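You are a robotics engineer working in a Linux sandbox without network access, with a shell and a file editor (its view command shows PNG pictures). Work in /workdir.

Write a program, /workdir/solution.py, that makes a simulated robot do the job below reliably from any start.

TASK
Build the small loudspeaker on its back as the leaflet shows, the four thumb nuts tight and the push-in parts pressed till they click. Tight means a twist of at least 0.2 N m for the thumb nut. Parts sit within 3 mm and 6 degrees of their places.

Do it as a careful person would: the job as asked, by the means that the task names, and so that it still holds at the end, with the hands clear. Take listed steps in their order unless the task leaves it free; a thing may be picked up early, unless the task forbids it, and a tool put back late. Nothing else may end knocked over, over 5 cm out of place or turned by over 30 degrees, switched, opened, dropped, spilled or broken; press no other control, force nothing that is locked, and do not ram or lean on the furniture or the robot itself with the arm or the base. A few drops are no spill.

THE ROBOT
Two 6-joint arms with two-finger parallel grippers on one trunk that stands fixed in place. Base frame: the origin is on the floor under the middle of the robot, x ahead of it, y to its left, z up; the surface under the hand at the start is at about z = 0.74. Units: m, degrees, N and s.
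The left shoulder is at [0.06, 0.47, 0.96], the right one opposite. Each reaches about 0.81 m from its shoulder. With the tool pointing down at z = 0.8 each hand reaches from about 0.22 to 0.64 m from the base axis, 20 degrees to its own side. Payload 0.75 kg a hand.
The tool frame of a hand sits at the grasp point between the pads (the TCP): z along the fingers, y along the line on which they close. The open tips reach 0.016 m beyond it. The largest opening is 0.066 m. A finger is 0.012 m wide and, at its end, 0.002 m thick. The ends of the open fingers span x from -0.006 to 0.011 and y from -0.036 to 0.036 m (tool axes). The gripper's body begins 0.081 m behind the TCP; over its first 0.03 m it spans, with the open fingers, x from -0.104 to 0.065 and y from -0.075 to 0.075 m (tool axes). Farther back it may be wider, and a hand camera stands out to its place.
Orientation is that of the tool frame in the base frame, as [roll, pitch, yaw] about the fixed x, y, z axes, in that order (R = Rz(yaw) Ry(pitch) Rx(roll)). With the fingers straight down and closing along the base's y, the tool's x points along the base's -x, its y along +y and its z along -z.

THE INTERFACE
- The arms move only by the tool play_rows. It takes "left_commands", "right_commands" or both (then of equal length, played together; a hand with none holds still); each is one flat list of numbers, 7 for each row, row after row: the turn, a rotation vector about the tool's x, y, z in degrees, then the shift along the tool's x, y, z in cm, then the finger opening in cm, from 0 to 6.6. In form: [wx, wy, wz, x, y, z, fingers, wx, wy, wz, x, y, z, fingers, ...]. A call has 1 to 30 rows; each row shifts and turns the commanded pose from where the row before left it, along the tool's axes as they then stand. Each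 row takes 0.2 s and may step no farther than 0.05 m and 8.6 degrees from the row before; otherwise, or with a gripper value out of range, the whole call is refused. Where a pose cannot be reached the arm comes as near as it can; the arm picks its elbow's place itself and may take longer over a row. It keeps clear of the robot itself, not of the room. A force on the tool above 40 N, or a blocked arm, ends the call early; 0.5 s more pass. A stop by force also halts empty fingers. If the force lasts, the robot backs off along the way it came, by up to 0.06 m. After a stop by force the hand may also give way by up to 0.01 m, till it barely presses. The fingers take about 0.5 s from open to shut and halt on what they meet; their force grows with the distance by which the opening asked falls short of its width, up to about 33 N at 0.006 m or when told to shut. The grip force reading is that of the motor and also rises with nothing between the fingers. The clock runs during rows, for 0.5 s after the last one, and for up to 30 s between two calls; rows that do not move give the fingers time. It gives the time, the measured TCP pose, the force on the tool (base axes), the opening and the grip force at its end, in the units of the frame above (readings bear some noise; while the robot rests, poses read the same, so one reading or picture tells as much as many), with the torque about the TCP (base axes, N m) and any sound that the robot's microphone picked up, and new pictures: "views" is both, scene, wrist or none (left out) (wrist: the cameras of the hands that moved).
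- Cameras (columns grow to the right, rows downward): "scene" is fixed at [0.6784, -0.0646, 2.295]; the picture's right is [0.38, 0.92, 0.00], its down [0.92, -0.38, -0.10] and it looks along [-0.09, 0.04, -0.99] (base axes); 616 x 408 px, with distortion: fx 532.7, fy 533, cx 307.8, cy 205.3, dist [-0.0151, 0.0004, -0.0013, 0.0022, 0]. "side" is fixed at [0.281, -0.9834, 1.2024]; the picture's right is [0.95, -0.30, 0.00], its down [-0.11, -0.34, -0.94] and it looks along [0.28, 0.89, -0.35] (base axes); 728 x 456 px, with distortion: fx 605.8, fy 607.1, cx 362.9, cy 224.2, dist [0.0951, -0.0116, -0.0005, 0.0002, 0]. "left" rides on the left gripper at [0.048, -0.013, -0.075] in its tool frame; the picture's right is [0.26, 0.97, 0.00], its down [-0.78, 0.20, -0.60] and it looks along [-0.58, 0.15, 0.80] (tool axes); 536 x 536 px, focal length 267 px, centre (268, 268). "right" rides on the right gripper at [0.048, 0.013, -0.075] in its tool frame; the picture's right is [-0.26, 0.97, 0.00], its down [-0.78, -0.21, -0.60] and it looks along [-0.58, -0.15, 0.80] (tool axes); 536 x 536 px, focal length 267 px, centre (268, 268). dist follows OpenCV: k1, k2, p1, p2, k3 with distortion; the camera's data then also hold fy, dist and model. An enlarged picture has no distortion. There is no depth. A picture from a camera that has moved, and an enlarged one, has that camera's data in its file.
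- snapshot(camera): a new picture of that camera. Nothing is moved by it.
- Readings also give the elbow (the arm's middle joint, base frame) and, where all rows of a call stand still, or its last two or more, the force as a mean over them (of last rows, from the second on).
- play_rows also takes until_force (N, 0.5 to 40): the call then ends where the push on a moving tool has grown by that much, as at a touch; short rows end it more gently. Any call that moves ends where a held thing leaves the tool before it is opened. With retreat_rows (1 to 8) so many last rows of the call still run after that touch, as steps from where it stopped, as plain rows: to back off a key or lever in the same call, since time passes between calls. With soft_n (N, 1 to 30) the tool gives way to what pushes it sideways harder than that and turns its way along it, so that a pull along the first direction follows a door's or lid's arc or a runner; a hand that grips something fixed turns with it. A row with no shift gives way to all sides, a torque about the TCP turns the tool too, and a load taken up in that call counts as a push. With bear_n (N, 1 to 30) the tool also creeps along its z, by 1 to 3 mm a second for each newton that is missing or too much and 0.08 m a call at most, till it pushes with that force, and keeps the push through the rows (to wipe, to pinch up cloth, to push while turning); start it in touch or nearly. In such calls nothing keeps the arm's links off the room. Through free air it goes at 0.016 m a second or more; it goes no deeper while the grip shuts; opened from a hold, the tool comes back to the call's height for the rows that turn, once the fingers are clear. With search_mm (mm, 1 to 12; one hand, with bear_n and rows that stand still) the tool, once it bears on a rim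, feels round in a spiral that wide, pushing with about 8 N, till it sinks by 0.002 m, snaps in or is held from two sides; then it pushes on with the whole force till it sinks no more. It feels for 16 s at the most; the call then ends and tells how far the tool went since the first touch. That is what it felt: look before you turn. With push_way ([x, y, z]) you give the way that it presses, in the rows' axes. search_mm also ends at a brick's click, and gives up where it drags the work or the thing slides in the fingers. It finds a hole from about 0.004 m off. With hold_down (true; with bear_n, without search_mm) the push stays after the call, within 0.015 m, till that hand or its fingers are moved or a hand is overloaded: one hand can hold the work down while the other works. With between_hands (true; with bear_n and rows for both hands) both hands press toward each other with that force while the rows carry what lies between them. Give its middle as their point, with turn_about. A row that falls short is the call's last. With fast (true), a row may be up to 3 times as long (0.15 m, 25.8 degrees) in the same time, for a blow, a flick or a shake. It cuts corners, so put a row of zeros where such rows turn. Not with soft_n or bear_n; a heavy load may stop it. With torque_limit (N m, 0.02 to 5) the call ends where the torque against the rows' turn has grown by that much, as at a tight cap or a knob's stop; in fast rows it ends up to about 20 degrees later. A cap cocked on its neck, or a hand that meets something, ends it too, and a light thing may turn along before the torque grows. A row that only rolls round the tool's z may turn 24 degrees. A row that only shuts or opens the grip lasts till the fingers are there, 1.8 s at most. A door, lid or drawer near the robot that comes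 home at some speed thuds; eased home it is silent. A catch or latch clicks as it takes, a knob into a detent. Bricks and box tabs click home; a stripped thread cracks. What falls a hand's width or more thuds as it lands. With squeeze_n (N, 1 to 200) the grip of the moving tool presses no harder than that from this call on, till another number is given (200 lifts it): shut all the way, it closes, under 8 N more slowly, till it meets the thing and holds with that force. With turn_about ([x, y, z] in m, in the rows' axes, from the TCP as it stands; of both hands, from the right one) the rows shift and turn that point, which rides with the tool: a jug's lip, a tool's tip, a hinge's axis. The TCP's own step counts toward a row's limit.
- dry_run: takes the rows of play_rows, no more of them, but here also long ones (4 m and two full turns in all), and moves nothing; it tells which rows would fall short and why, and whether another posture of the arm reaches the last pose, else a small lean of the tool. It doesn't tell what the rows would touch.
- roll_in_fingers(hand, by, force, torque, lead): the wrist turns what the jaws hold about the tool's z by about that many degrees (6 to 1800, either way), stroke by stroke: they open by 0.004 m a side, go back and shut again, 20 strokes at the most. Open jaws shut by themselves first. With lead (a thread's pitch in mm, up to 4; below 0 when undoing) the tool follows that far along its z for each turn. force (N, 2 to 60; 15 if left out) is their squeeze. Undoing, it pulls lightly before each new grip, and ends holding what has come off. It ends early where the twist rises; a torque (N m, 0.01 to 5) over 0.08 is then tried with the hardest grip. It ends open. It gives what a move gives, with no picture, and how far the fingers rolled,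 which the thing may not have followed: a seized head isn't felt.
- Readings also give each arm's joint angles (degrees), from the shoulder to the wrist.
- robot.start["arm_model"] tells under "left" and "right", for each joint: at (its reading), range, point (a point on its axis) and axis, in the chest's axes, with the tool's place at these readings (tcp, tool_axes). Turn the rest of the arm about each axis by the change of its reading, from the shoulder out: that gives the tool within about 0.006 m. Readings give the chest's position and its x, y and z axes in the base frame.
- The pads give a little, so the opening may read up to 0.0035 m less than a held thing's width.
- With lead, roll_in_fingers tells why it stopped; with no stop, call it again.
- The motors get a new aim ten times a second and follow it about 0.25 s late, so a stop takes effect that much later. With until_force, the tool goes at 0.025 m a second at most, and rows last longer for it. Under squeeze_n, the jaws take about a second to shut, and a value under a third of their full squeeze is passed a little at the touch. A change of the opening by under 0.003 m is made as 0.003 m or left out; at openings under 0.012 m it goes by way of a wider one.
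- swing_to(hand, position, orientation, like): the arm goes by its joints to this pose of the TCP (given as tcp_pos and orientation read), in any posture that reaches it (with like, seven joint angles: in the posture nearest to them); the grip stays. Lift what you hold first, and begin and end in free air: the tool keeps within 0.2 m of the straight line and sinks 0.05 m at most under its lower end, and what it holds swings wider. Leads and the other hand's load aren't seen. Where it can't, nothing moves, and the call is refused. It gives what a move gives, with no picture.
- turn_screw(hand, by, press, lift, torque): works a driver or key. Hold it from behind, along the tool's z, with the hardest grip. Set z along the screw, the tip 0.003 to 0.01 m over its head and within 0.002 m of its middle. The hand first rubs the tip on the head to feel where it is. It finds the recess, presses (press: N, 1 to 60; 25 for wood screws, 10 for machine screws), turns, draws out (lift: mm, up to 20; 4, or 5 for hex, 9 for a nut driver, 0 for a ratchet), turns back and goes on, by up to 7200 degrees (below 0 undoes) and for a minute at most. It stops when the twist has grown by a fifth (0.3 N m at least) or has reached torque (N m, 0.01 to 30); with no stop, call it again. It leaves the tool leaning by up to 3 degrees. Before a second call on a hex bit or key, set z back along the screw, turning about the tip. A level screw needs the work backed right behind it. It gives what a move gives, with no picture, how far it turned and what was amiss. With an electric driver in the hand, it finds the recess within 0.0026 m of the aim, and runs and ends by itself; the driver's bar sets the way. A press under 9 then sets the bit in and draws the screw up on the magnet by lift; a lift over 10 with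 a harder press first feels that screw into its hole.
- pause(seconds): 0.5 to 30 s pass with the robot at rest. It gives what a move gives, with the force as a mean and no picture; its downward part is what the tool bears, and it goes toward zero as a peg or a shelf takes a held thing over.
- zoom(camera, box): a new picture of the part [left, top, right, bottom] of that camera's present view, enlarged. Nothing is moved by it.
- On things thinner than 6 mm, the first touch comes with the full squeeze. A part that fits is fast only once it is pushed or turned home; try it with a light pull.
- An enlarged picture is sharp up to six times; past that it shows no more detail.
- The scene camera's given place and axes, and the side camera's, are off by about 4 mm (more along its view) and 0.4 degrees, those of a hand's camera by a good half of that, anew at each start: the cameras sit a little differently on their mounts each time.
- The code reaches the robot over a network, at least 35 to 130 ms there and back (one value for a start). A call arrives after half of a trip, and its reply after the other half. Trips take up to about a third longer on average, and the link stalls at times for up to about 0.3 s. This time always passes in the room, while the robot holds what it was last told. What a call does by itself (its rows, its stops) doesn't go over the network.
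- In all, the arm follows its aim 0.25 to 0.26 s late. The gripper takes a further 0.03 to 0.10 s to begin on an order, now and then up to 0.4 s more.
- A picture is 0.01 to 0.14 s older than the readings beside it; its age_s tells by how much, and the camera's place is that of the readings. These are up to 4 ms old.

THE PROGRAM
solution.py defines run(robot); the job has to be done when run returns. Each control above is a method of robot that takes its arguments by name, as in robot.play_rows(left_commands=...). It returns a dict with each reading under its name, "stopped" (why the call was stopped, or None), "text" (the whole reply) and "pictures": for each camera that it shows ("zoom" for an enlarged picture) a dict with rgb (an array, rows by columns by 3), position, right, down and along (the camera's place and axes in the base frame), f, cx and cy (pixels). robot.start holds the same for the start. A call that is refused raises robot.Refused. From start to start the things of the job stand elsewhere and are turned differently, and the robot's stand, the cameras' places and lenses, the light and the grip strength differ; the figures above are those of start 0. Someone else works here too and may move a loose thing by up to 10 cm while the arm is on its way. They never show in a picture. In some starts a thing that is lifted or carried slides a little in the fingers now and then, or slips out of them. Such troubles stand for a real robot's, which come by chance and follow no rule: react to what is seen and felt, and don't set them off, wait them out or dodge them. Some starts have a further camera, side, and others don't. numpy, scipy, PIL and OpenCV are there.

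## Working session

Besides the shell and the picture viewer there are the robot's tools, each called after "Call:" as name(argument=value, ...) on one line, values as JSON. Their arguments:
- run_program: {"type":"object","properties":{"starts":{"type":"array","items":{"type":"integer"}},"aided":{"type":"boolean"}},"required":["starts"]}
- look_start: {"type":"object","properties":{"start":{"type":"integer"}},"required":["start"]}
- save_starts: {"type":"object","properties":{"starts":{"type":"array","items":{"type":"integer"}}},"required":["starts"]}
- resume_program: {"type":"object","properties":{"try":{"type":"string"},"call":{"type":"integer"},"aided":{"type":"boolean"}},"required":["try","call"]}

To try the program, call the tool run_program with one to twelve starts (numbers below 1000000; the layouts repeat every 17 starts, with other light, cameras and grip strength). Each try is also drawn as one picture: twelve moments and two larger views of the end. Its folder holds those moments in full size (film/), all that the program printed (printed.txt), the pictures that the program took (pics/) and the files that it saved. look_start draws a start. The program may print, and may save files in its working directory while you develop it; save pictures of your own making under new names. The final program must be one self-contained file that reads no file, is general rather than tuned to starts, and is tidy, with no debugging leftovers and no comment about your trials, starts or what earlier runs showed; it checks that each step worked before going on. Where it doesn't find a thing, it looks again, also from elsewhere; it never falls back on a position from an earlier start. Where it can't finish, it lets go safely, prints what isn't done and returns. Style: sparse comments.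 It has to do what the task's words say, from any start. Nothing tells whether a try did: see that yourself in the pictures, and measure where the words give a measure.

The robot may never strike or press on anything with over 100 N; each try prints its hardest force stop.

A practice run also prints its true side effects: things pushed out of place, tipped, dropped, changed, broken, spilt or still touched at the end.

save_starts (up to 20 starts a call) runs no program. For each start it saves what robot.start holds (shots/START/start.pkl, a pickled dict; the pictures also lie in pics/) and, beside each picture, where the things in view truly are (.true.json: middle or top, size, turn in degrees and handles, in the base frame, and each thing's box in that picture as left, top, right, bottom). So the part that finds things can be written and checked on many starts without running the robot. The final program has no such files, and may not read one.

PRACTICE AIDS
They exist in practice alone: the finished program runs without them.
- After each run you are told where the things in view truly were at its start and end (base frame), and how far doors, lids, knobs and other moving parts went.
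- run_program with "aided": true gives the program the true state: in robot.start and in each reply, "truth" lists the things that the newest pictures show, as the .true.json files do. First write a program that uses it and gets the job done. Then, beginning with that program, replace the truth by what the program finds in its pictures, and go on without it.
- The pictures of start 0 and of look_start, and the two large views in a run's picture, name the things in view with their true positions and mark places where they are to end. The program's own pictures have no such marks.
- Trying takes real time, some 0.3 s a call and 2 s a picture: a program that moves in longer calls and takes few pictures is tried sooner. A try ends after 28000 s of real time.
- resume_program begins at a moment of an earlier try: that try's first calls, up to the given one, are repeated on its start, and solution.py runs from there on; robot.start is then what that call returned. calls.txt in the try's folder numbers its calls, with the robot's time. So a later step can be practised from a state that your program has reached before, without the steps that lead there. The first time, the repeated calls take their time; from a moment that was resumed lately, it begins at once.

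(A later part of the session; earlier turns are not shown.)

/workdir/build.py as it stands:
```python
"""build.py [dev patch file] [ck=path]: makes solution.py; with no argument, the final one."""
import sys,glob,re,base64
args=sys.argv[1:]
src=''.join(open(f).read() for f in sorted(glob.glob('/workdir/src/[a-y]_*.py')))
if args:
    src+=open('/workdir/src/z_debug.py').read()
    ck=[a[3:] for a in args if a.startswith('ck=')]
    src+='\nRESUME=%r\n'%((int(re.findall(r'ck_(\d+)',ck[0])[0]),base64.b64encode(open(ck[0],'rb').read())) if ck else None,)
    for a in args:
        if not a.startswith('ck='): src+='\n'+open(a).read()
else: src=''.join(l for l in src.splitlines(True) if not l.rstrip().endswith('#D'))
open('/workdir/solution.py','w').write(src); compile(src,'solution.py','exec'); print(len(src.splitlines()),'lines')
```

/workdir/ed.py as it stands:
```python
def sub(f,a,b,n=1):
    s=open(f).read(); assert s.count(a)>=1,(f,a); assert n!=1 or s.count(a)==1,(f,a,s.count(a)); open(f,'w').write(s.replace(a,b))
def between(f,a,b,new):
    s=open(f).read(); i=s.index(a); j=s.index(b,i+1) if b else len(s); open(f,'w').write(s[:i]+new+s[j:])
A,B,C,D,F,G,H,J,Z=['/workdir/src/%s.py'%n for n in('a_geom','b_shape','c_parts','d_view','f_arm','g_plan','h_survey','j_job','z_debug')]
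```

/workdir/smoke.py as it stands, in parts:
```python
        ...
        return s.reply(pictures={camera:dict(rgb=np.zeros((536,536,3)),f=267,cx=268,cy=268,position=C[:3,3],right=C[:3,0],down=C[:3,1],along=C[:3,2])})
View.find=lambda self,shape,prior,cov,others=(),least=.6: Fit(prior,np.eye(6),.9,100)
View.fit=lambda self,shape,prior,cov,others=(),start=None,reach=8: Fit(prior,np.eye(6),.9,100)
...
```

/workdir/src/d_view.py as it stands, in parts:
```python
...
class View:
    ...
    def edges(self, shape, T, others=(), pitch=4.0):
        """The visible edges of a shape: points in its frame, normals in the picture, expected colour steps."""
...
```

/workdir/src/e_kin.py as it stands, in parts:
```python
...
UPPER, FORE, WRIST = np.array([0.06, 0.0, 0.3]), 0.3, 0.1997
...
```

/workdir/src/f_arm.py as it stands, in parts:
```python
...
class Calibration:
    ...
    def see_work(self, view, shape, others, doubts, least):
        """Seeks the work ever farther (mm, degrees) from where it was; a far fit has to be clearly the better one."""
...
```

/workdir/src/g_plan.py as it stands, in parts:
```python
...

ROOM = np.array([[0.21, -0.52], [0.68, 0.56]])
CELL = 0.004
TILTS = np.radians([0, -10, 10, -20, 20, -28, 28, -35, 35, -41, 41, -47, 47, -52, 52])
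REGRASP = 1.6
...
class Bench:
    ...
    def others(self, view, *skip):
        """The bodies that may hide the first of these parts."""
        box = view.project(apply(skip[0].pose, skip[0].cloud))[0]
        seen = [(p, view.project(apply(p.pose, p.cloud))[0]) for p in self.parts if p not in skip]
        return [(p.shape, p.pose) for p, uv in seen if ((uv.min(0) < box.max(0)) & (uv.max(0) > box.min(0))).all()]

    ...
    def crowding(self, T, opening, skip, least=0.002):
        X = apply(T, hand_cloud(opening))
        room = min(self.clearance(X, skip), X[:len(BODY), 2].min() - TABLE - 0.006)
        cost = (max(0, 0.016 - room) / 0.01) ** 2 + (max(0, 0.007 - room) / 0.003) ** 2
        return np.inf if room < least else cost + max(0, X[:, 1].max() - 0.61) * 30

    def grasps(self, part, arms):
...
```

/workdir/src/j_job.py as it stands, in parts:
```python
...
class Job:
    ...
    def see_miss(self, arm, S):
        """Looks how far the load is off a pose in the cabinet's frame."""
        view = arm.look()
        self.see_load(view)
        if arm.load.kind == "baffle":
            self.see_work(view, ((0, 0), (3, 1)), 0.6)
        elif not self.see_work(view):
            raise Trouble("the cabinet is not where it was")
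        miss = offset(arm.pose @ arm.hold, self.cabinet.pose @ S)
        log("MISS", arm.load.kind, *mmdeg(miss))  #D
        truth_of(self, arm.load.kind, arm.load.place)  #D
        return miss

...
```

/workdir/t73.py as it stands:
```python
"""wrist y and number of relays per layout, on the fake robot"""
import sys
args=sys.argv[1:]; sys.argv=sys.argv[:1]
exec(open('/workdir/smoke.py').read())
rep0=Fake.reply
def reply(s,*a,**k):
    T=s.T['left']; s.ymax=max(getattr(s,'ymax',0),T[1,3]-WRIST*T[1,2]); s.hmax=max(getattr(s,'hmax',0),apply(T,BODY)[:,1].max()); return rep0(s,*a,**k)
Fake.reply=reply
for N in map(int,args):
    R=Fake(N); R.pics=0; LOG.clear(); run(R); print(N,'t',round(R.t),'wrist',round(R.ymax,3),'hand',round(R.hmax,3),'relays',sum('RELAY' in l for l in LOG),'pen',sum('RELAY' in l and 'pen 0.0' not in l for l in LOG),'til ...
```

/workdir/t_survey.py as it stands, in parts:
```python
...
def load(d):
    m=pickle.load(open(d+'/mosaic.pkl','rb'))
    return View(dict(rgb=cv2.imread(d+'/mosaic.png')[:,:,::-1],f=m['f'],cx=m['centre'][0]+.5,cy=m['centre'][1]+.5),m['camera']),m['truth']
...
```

View /workdir/pics/walls.png

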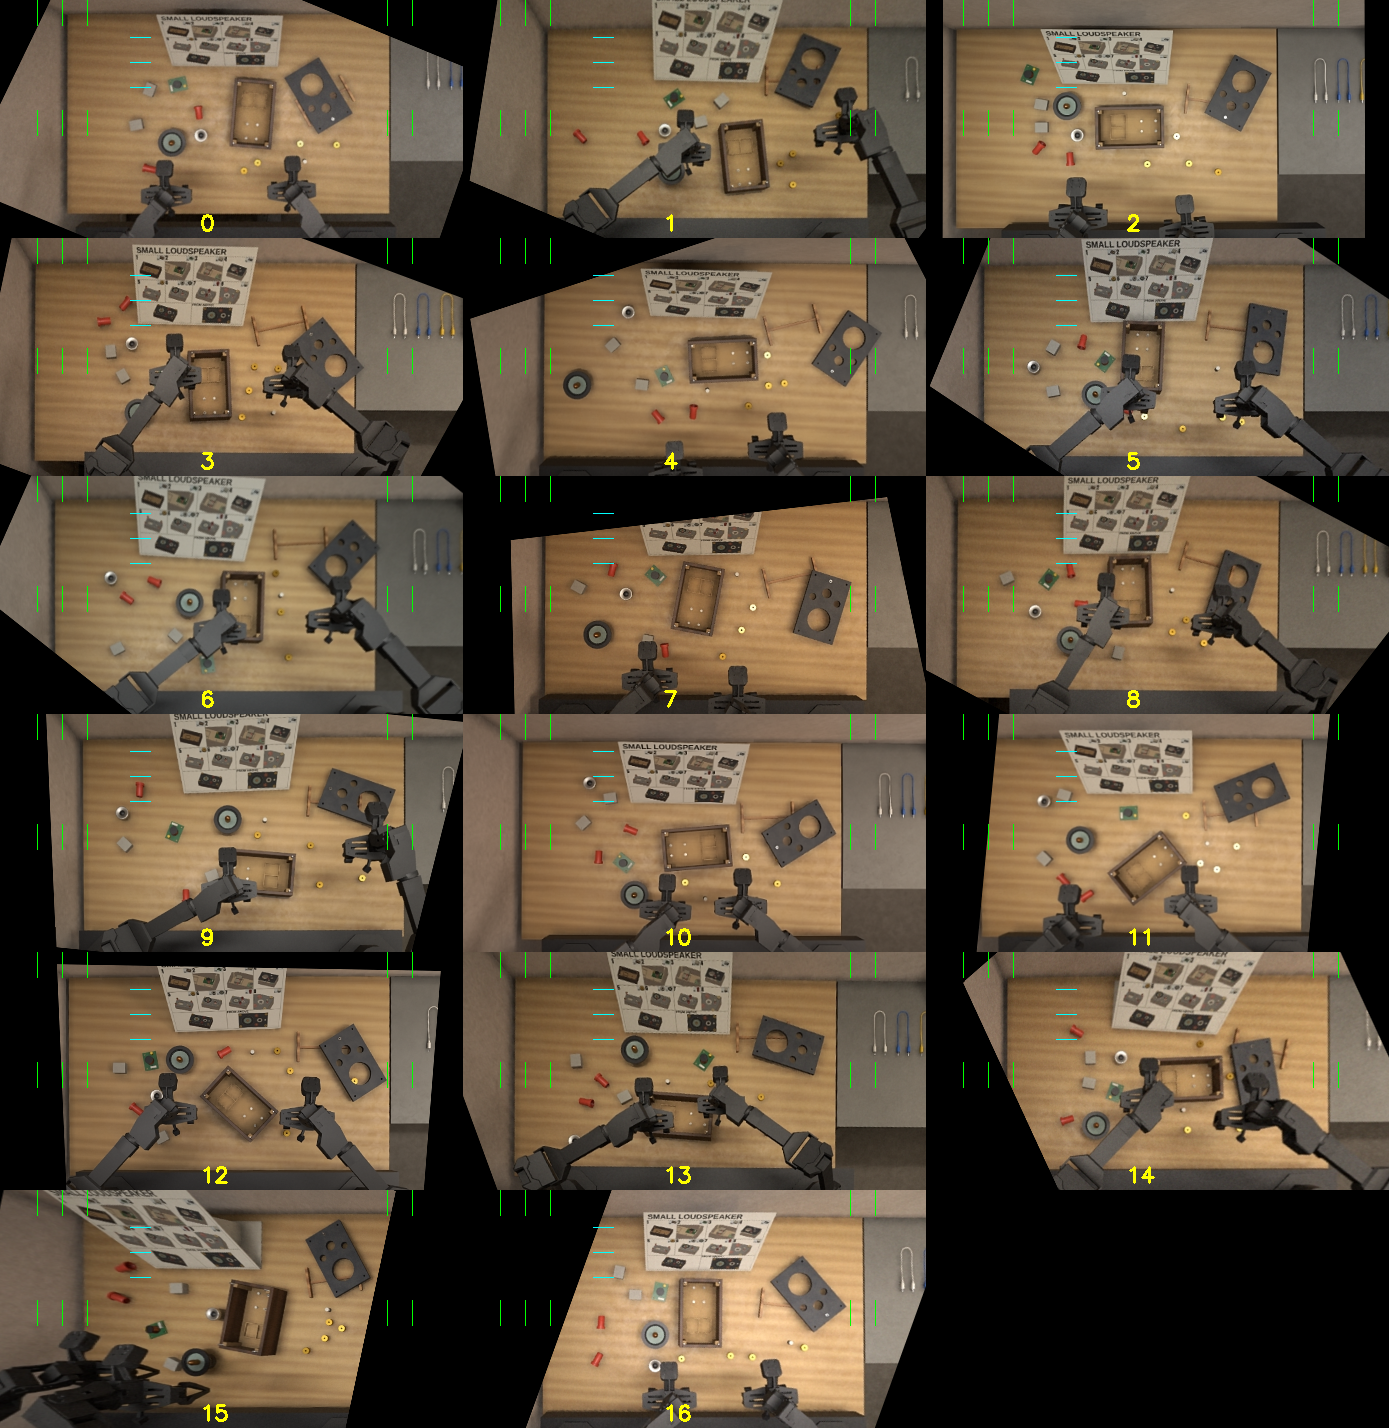

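```bash
cd /workdir && cat > p8.py <<'E'
from ed import *
sub(G, "ROOM = np.array([[0.21, -0.52], [0.68, 0.56]])\n", "ROOM = np.array([[0.21, -0.52], [0.68, 0.56]])\nWALL = 0.61  # beyond this to the left there may be one\n")
sub(G, """        return np.inf if room < least else cost + max(0, X[:, 1].max() - 0.61) * 30
""", """        leftmost = max(X[:, 1].max(), T[1, 3] - WRIST * T[1, 2] + 0.035)
        return np.inf if room < least else cost + max(0, leftmost - WALL) * 30
""")
sub(J, """        if arm.load.kind == "baffle":
            self.see_work(view, ((0, 0), (3, 1)), 0.6)
        elif not self.see_work(view):
""", """        in_sight = len(view.edges(self.anchor.shape, self.anchor.pose, self.bench.others(view, self.anchor))[0])
        if arm.load.kind == "baffle":
            self.see_work(view, ((0, 0), (3, 1)), 0.6)
        elif in_sight < 30:  # the load hides the work
            self.see_work(view, ((0, 0),), 0.7)
        elif not self.see_work(view):
""")
E
python3 p8.py && sed -i 's/^View.find=lambda/View.edges=lambda *a,**k:([0]*99,)\nView.find=lambda/' smoke.py && (python3 t73.py 0 1 2 3 4 5 6 7 8 > /tmp/a1.txt & python3 t73.py 9 10 11 12 13 14 15 16 > /tmp/a2.txt; wait); cat /tmp/a1.txt /tmp/a2.txt | grep -v troubles
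```

```text
0 t 939 wrist 0.504 hand 0.585 relays 11 pen 3 tilts [35, 28, 35]
1 t 895 wrist 0.585 hand 0.611 relays 10 pen 1 tilts [35, 35]
2 t 911 wrist 0.536 hand 0.61 relays 10 pen 1 tilts [35, 0, 35]
3 t 863 wrist 0.576 hand 0.619 relays 8 pen 2 tilts [20, 35, 47, 35]
4 t 885 wrist 0.538 hand 0.55 relays 9 pen 0 tilts [0, 35, 35]
5 t 835 wrist 0.516 hand 0.589 relays 6 pen 1 tilts [35, 35]
6 t 848 wrist 0.551 hand 0.605 relays 7 pen 1 tilts [35, 35]
7 t 879 wrist 0.553 hand 0.604 relays 9 pen 0 tilts [0, 35, 20, 35]
8 t 798 wrist 0.627 hand 0.707 relays 6 pen 0 tilts [35, 35]
9 t 917 wrist 0.468 hand 0.575 relays 10 pen 2 tilts [0, 35, 35, 35]
10 t 815 wrist 0.478 hand 0.571 relays 8 pen 0 tilts [0, 35, 35]
11 t 932 wrist 0.524 hand 0.545 relays 11 pen 1 tilts [35, 0, 35]
12 t 861 wrist 0.51 hand 0.562 relays 8 pen 0 tilts [35, 41]
13 t 852 wrist 0.539 hand 0.615 relays 8 pen 1 tilts [35, 35]
14 t 867 wrist 0.577 hand 0.582 relays 8 pen 1 tilts [35, 28, 35]
15 t 900 wrist 0.483 hand 0.594 relays 10 pen 2 tilts [0, 35, 28, 35]
16 t 900 wrist 0.57 hand 0.592 relays 11 pen 2 tilts [47, 0, 35]
```

```bash
cd /workdir && for d in runs/03[89]_* runs/040_*; do awk '/ hold [a-z]+ /{c=$1;k=$3} /fit [0-9]+ (baffle|cabinet)/{if($1==c && k!="woofer" && $8<60) print FILENAME, $1, k, $4, $6, $8}' $d/log.txt; done | head -20; cat src/h_survey.py
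```

```text
runs/038_start115/log.txt 183 baffle cabinet 0.44 56
runs/038_start115/log.txt 183 baffle cabinet 0.42 58
runs/038_start115/log.txt 194 baffle cabinet 0.73 39
runs/038_start124/log.txt 202 baffle cabinet 0.9 35
runs/038_start142/log.txt 218 baffle cabinet 0.33 39
runs/038_start142/log.txt 218 baffle cabinet 0.37 41
runs/038_start142/log.txt 220 baffle cabinet 0.25 45
runs/038_start142/log.txt 220 baffle cabinet 0.29 43
runs/038_start142/log.txt 222 baffle cabinet 0.27 43
runs/038_start142/log.txt 222 baffle cabinet 0.37 46
runs/038_start142/log.txt 225 baffle cabinet 0.41 27
runs/038_start142/log.txt 225 baffle cabinet 0.08 34
runs/038_start143/log.txt 202 baffle cabinet 0.48 43
runs/038_start143/log.txt 202 baffle cabinet 0.54 47
runs/038_start143/log.txt 204 baffle cabinet 0.28 30
runs/038_start143/log.txt 204 baffle cabinet 0.53 47
runs/038_start143/log.txt 207 baffle cabinet 0.63 25
runs/038_start143/log.txt 207 baffle cabinet 0.53 32
runs/038_start144/log.txt 176 baffle cabinet 0.72 40
runs/038_start144/log.txt 176 baffle cabinet 0.77 39


# ---------------------------------------------------------------- finding the parts

AREA = np.array([[0.17, -0.76], [0.95, 0.72]])
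# Largest first: how many there are of each part, and by which angles it may lie tipped.
STOCK = {"baffle": (1, [0]), "woofer": (1, [0]), "board": (1, [0]), "vent": (2, [85, 0]), "tweeter": (1, [0]),
         "block": (2, [0]), "nut": (4, [0]), "knob": (1, [0])}
LEAST_WORTH = {"block": 1.12, "vent": 1.1, "nut": 0.85}
GLARES, SHADES = (0, (90, 110, 70), (100, 145, 190)), (0, (-85, -60, 0))


def flattened(tiles, eye, area):
    """Views from one place, joined into one that looks straight down, 1 mm to a pixel."""
    size = np.round((area[1] - area[0])[::-1] / MM).astype(int)
    centre = (area[1] - eye[:2])[::-1] / MM
    view = View({"rgb": np.zeros((*size[::-1], 3)), "f": (eye[2] - TABLE) / MM, "cx": centre[0], "cy": centre[1]},
                pose(eye, np.array([-EY, -EX, -EZ]).T))
    ground = view.on_plane(np.indices(size).T.reshape(-1, 2), TABLE)
    total, weight = np.zeros_like(view.rgb), np.full(view.rgb.shape[:2], 1e-6, np.float32)
    for tile in tiles:
        at = np.float32(tile.project(ground)[0]).reshape(*weight.shape, 2)
        share = np.clip(np.minimum(at, tile.size - 1 - at).min(2), 0, 12)
        total += cv2.remap(tile.rgb, at, None, cv2.INTER_LINEAR) * share[..., None]
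        weight += share
    view.rgb = total / weight[..., None]
    return view


def overhead_view(robot, correction):
    """The whole table, from enlarged pictures of the scene camera."""
    whole = View(robot.start["pictures"]["scene"])
    eye = whole.camera[:3, 3] + correction[:3]
    ground = np.array([(x, y, TABLE) for x in np.linspace(*AREA[:, 0], 60) for y in np.linspace(*AREA[:, 1], 110)])
    uv = whole.project(ground)[0]
    low, high = np.maximum(uv.min(0) - 4, 0).astype(int), np.minimum(uv.max(0) + 4, whole.size).astype(int)
    magnify = norm(eye - ground.mean(0)) / whole.f / (1.15 * MM)
    cuts = [np.linspace(a, b, int(np.ceil((b - a) * magnify / n)) + 1) for a, b, n in zip(low, high, whole.size)]
    tiles = []
    for (left, right), (top, bottom) in itertools.product(*(zip(c, c[1:]) for c in cuts)):
        if ((uv > (left, top)) & (uv < (right, bottom))).all(1).mean() > 0.002:
            box = np.clip([left - 4, top - 4, right + 4, bottom + 4], 0, np.tile(whole.size, 2)).astype(int)
            picture = robot.zoom(camera="scene", box=box.tolist())["pictures"]["zoom"]
            tiles.append(View(picture, nudged(camera_pose(picture), correction)))
    return flattened(tiles, eye, AREA)


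def resting(kind, tilt, height=0.0):
    """The pose of a part that rests with its middle above the origin, tipped by this angle."""
    T = pose(R=turn(EY * tilt * DEG))
    X = apply(T, CLOUDS[kind])
    return shifted(T, np.r_[-(X.min(0) + X.max(0))[:2] / 2, TABLE + height - X[:, 2].min()])


def settled(T, supports):
    """The baffle's pose where it comes down flat or leaning on the table and on these points."""
    flat = flat_pose(*T[:2, 3], TABLE, bearing(T[:3, 0]))
    half, X = CLOUDS["baffle"][:, :2].max(0), apply(inv(flat), supports)
    X = np.vstack([X[(np.abs(X[:, :2]) < half).all(1)], np.c_[CORNERS * half, np.zeros(4)]])
    a, b, c = linprog(EZ, -np.c_[X[:, :2], np.ones(len(X))], -X[:, 2], bounds=(None, None)).x
    return flat @ pose(EZ * c, turn_onto(EZ, np.array([-a, -b, 1])))


def tones(ratio):
    """Lightness and two hues of colours that are given as multiples of the table's."""
    mix = np.float32([[0.33, 0.33, 0.33], [2.2, -2.2, 0], [0.7, 0.7, -1.4]])
    return np.log(np.clip(ratio, 0.12, None), dtype=np.float32) @ mix.T


class Survey:
    """Finds parts in a flattened view by matching their likenesses, then their edges."""

    def __init__(self, view):
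        self.view = view
        small = np.log(view.rgb[::4, ::4] + 4)
        middle = small[small.shape[0] // 4:, small.shape[1] // 8:-small.shape[1] // 8]
        middle = middle[middle[..., 0] > middle[..., 2] + 0.25]
        wood = np.median(middle - middle.mean(1, keepdims=True), axis=0)
        woody = np.linalg.norm(small - small.mean(2, keepdims=True) - wood, axis=2) < 0.16
        woody = np.float32(woody & (small.mean(2) > np.median(middle.mean(1)) - 0.5))[..., None]
        weighted = np.dstack([small * woody, woody])
        ground = cv2.GaussianBlur(weighted, (0, 0), 7) + 0.02 * cv2.GaussianBlur(weighted, (0, 0), 35)
        ground = cv2.resize(np.exp(ground[..., :3] / (ground[..., 3:] + 1e-9)), tuple(view.size))
        self.tones = tones((view.rgb + 4) / ground)
        self.woody = cv2.resize(woody, tuple(view.size))
        self.maps = {cell: cv2.blur(self.tones, (cell, cell))[::cell, ::cell].copy() for cell in (1, 2, 4)}
        self.explained = np.zeros(view.rgb.shape[:2], np.uint8)

    def pixels(self, kind, T):
        return outline_of(self.view.project(apply(T, CLOUDS[kind]))[0])

    def match(self, kind, T, reach, count=1):
        """Slides a part's likeness by up to reach (rows, columns); gives the best (score, pose) pairs."""
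        uv = self.pixels(kind, T)
        cell = 4 if np.ptp(uv, axis=0).max() > 200 else 2 if kind not in ("nut", "knob") else 1
        low, high = ((uv.min(0) - 6) // cell).astype(int), ((uv.max(0) + 6) // cell).astype(int) + 2
        grid = np.indices(high - low).T
        colour = self.view.render((grid + low).reshape(-1, 2) * cell, [(SHAPES[kind], T)])[1]
        margin = np.array(reach[::-1]) // cell
        frame = np.float32([[1, 0, margin[0] - low[0]], [0, 1, margin[1] - low[1]]])
        patch = cv2.warpAffine(self.maps[cell], frame, tuple(high - low + 2 * margin), flags=cv2.INTER_NEAREST)
        power = cv2.matchTemplate(patch ** 2, np.ones((*grid.shape[:2], 3), np.float32), cv2.TM_CCORR)
        brass, score = np.linalg.norm(colour - BRASS, axis=1, keepdims=True) < 20, 0
        for glare in (0,) if kind != "nut" else GLARES if abs(T[2, 2]) > 0.9 else SHADES:
            likeness = cv2.GaussianBlur(tones((colour + brass * glare) / WOOD).reshape(*grid.shape[:2], 3), (0, 0), 0.6)
            own = (likeness ** 2).sum()
            cross = cv2.matchTemplate(patch, likeness, cv2.TM_CCORR)
            score = np.maximum(score, cross / np.sqrt((power + 0.1 * own) * own / 1.1))
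        nearness = (self.view.camera[2, 3] - apply(T, CLOUDS[kind].mean(0))[2]) / self.view.f
        found = []
        for _ in range(count):
            _, best, _, at = cv2.minMaxLoc(score)
            du, dv = (at - margin) * cell * nearness
            found.append((best, shifted(T, (-dv, -du, 0))))
            cv2.circle(score, at, int(max(high - low) * 0.5), 0, -1)
        return found

    def plausible(self, kind, T):
        """Whether a part would lie here on bare table, clear of what has been found already."""
        body, ring = np.zeros((2, *self.explained.shape), np.uint8)
        corners = np.int32(self.pixels(kind, T))
        cv2.polylines(ring, [corners], True, 1, 50)
        cv2.fillConvexPoly(body, corners, 1)
        ring = (ring > body) & (self.explained == 0)
        return body.any() and ring.any() and self.explained[body > 0].mean() < 0.45 and self.woody[ring].mean() > 0.45

    def candidates(self, kind, rest, count):
        span = 0 if abs(rest[2, 2]) > 0.99 and not SHAPES[kind].boxes else 180 if kind == "block" else 360
        step = 10 if kind in ("cabinet", "baffle") else 20
        (width, height), found, tried, places = self.view.size, [], [], []
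        strips = self.view.on_plane([(width * k / 6, height / 2) for k in (1, 3, 5)], TABLE)
        for (x, y, _), yaw in itertools.product(strips, range(0, span + (not span), step)):
            T = flat_pose(x, y, 0, yaw * DEG) @ rest
            found += self.match(kind, T, (height // 2 - 24, width // 6 + 12), 2 * count + (2 if span else 8))
        for score, T in sorted(found, key=lambda f: -f[0]):
            place = T @ inv(rest)
            if score > 0.3 and len(places) < 2 * count + 2 and all(norm(place[:3, 3] - p) > 0.025 for p in tried):
                tried.append(place[:3, 3])
                if self.plausible(kind, T):
                    places.append(place)
        return [self.refine(kind, place, rest, span) for place in places]

    def refine(self, kind, place, rest, span):
        """The best pose near a place, with its worth; a part's two ends are told apart here."""
        results = []
        for flip in (0, 180) if span == 360 else (0,):
            score, T = max((self.match(kind, place @ flat_pose(0, 0, 0, (flip + a) * DEG) @ rest, (16, 16))[0]
                            for a in ((-10, -5, 0, 5, 10) if span else (0,))), key=lambda f: f[0])
            cov = spread(4, 4, 4, 3, 3, 3) if kind == "baffle" else spread(3, 3, 0.3, 0.2, 0.2, 4)
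            fit = self.view.fit(SHAPES[kind], T, cov, reach=8 if SHAPES[kind].boxes else 4)
            results.append((score + 0.5 * fit.quality, fit.pose))
        log("cand", kind, results[0][1][:2, 3], [np.round(r[0], 2) for r in results])  #D
        return max(results, key=lambda r: r[0])

    def explain(self, part):
        """Takes a known part out of the picture, so that it does not disturb the search for its neighbours."""
        corners = self.pixels(part.kind, part.pose)
        cv2.fillConvexPoly(self.explained, np.int32(corners), 1)
        for cell, image in self.maps.items():
            cv2.fillConvexPoly(image, np.int32(np.round(corners / cell)), 0)

    def find(self, kind, count, tilts, height=0.0):
        found = [pair for tilt in tilts for pair in self.candidates(kind, resting(kind, tilt, height), count)]
        parts = []
        for worth, T in sorted(found, key=lambda f: -f[0]):
            if worth > LEAST_WORTH.get(kind, 1.0) and len(parts) < count and self.plausible(kind, T):
                parts.append(Part(kind, T))
                self.explain(parts[-1])
                log("found", kind, T[:3, 3], T[:3, 2], round(worth, 2))  #D
        return parts

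    def find_leaning(self, lost, parts):
        """Finds the baffle near where it fell, among the parts that lay there before."""
        supports = np.vstack([apply(p.pose, p.cloud) for p in parts if p.kind != "baffle"])
        steps, guesses = np.linspace(-0.1, 0.1, 6), []
        for x, y, yaw in itertools.product(steps, steps, range(-30, 31, 10)):
            guesses += self.match("baffle", settled(lost.pose @ flat_pose(x, y, 0, yaw * DEG), supports), (24, 24))
        others = [(p.shape, p.pose) for p in parts if p.kind == "cabinet"]
        fit = max((self.view.fit(lost.shape, T, spread(8, 8, 10, 7, 7, 5), others, reach=16)
                   for _, T in sorted(guesses, key=lambda g: -g[0])[:10]), key=lambda f: f.quality)
        log("LEANING", fit.quality, fit.pose[:3, 3], fit.pose[:3, 2])  #D
        return [Part("baffle", fit.pose)] * (fit.quality > 0.55)

    def find_fallen(self, kind, places, parts, seat):
        """Finds a part that has come down on other things near these places, but not at this seat."""
        view, bodies, seen = self.view, [(p.shape, p.pose) for p in parts], cv2.blur(self.tones, (2, 2))[::2, ::2]
        grid, size = np.indices(seen.shape[1::-1]).T * 2, CLOUDS[kind][:, 0].max() / MM
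        near = (np.linalg.norm(grid[:, :, None] - view.project(np.array(places))[0], axis=3) < 170).any(2)
        depth, colour, _ = view.render(grid[near], bodies)
        gain, height = np.zeros(near.shape, np.float32), np.full(near.shape, TABLE)
        height[near] = np.where(depth > 0, np.maximum(view.camera[2, 3] - depth, TABLE), TABLE)
        known, own = (np.linalg.norm(seen[near] - tones(np.divide(c, WOOD)), axis=1) for c in (colour, TINT[kind]))
        gain[near] = np.clip(known - 1.2 * own, 0, 0.6) * (depth > 0) * (colour.max(1) > max(BLACK))
        for part in (p for p in parts if p.kind in (kind, "nut")):
            cv2.circle(gain, np.int32(view.project(part.middle)[0] / 2), int(part.cloud[:, 0].max() / MM * 0.65), 0, -1)
        self.gain = gain  #D
        gain, found = cv2.GaussianBlur(gain, (0, 0), size / 4), []
        for _ in range(3):
            _, best, _, (u, v) = cv2.minMaxLoc(gain)
            cv2.circle(gain, (u, v), int(size * 0.9), 0, -1)
            under = height[np.linalg.norm(grid - grid[v, u], axis=2) < 0.8 * size]
            middle = view.on_plane(grid[v, u], np.percentile(under, 70) + CLOUDS[kind][:, 2].mean())[0]
            if best > 0.05 and norm((middle - seat)[:2]) > 0.016:
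                fit = view.find_tumbled(kind, middle, bodies)
                log("FALLEN", kind, best, fit.quality, middle, fit.pose[:3, 3], fit.pose[:3, 2])  #D
                part = Part(kind, fit.pose)
                if all(norm((part.middle - p.middle)[:2]) > 1.2 * size * MM for p in parts if p.kind in (kind, "nut")):
                    found.append((fit.quality + best, part))
        return [part for worth, part in sorted(found, key=lambda f: -f[0])[:1] if worth > 0.85]

    def clutter(self):
        """Points on the table that show edges of other things."""
        smooth = cv2.GaussianBlur(self.tones[..., 0], (0, 0), 1.5)
        known = cv2.dilate(self.explained, cv2.getStructuringElement(cv2.MORPH_ELLIPSE, (41, 41)))
        steep = np.hypot(*np.gradient(smooth)) > 0.025
        _, labels, stats, _ = cv2.connectedComponentsWithStats(np.uint8(steep > known))
        edges = (labels > 0) & (stats[labels, cv2.CC_STAT_AREA] > 120)
        return self.view.on_plane(np.argwhere(edges[::2, ::2])[:, ::-1] * 2, TABLE)[:, :2]
```

```bash
cd /workdir && python3 - <<'E'
from ed import *
sub(G, "WALL = 0.61  # beyond this to the left there may be one\n", "WALL = 0.61  # a wall may stand just beyond this, on the left\n")
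E
python3 build.py x0.py
```

```text
2202 lines
```

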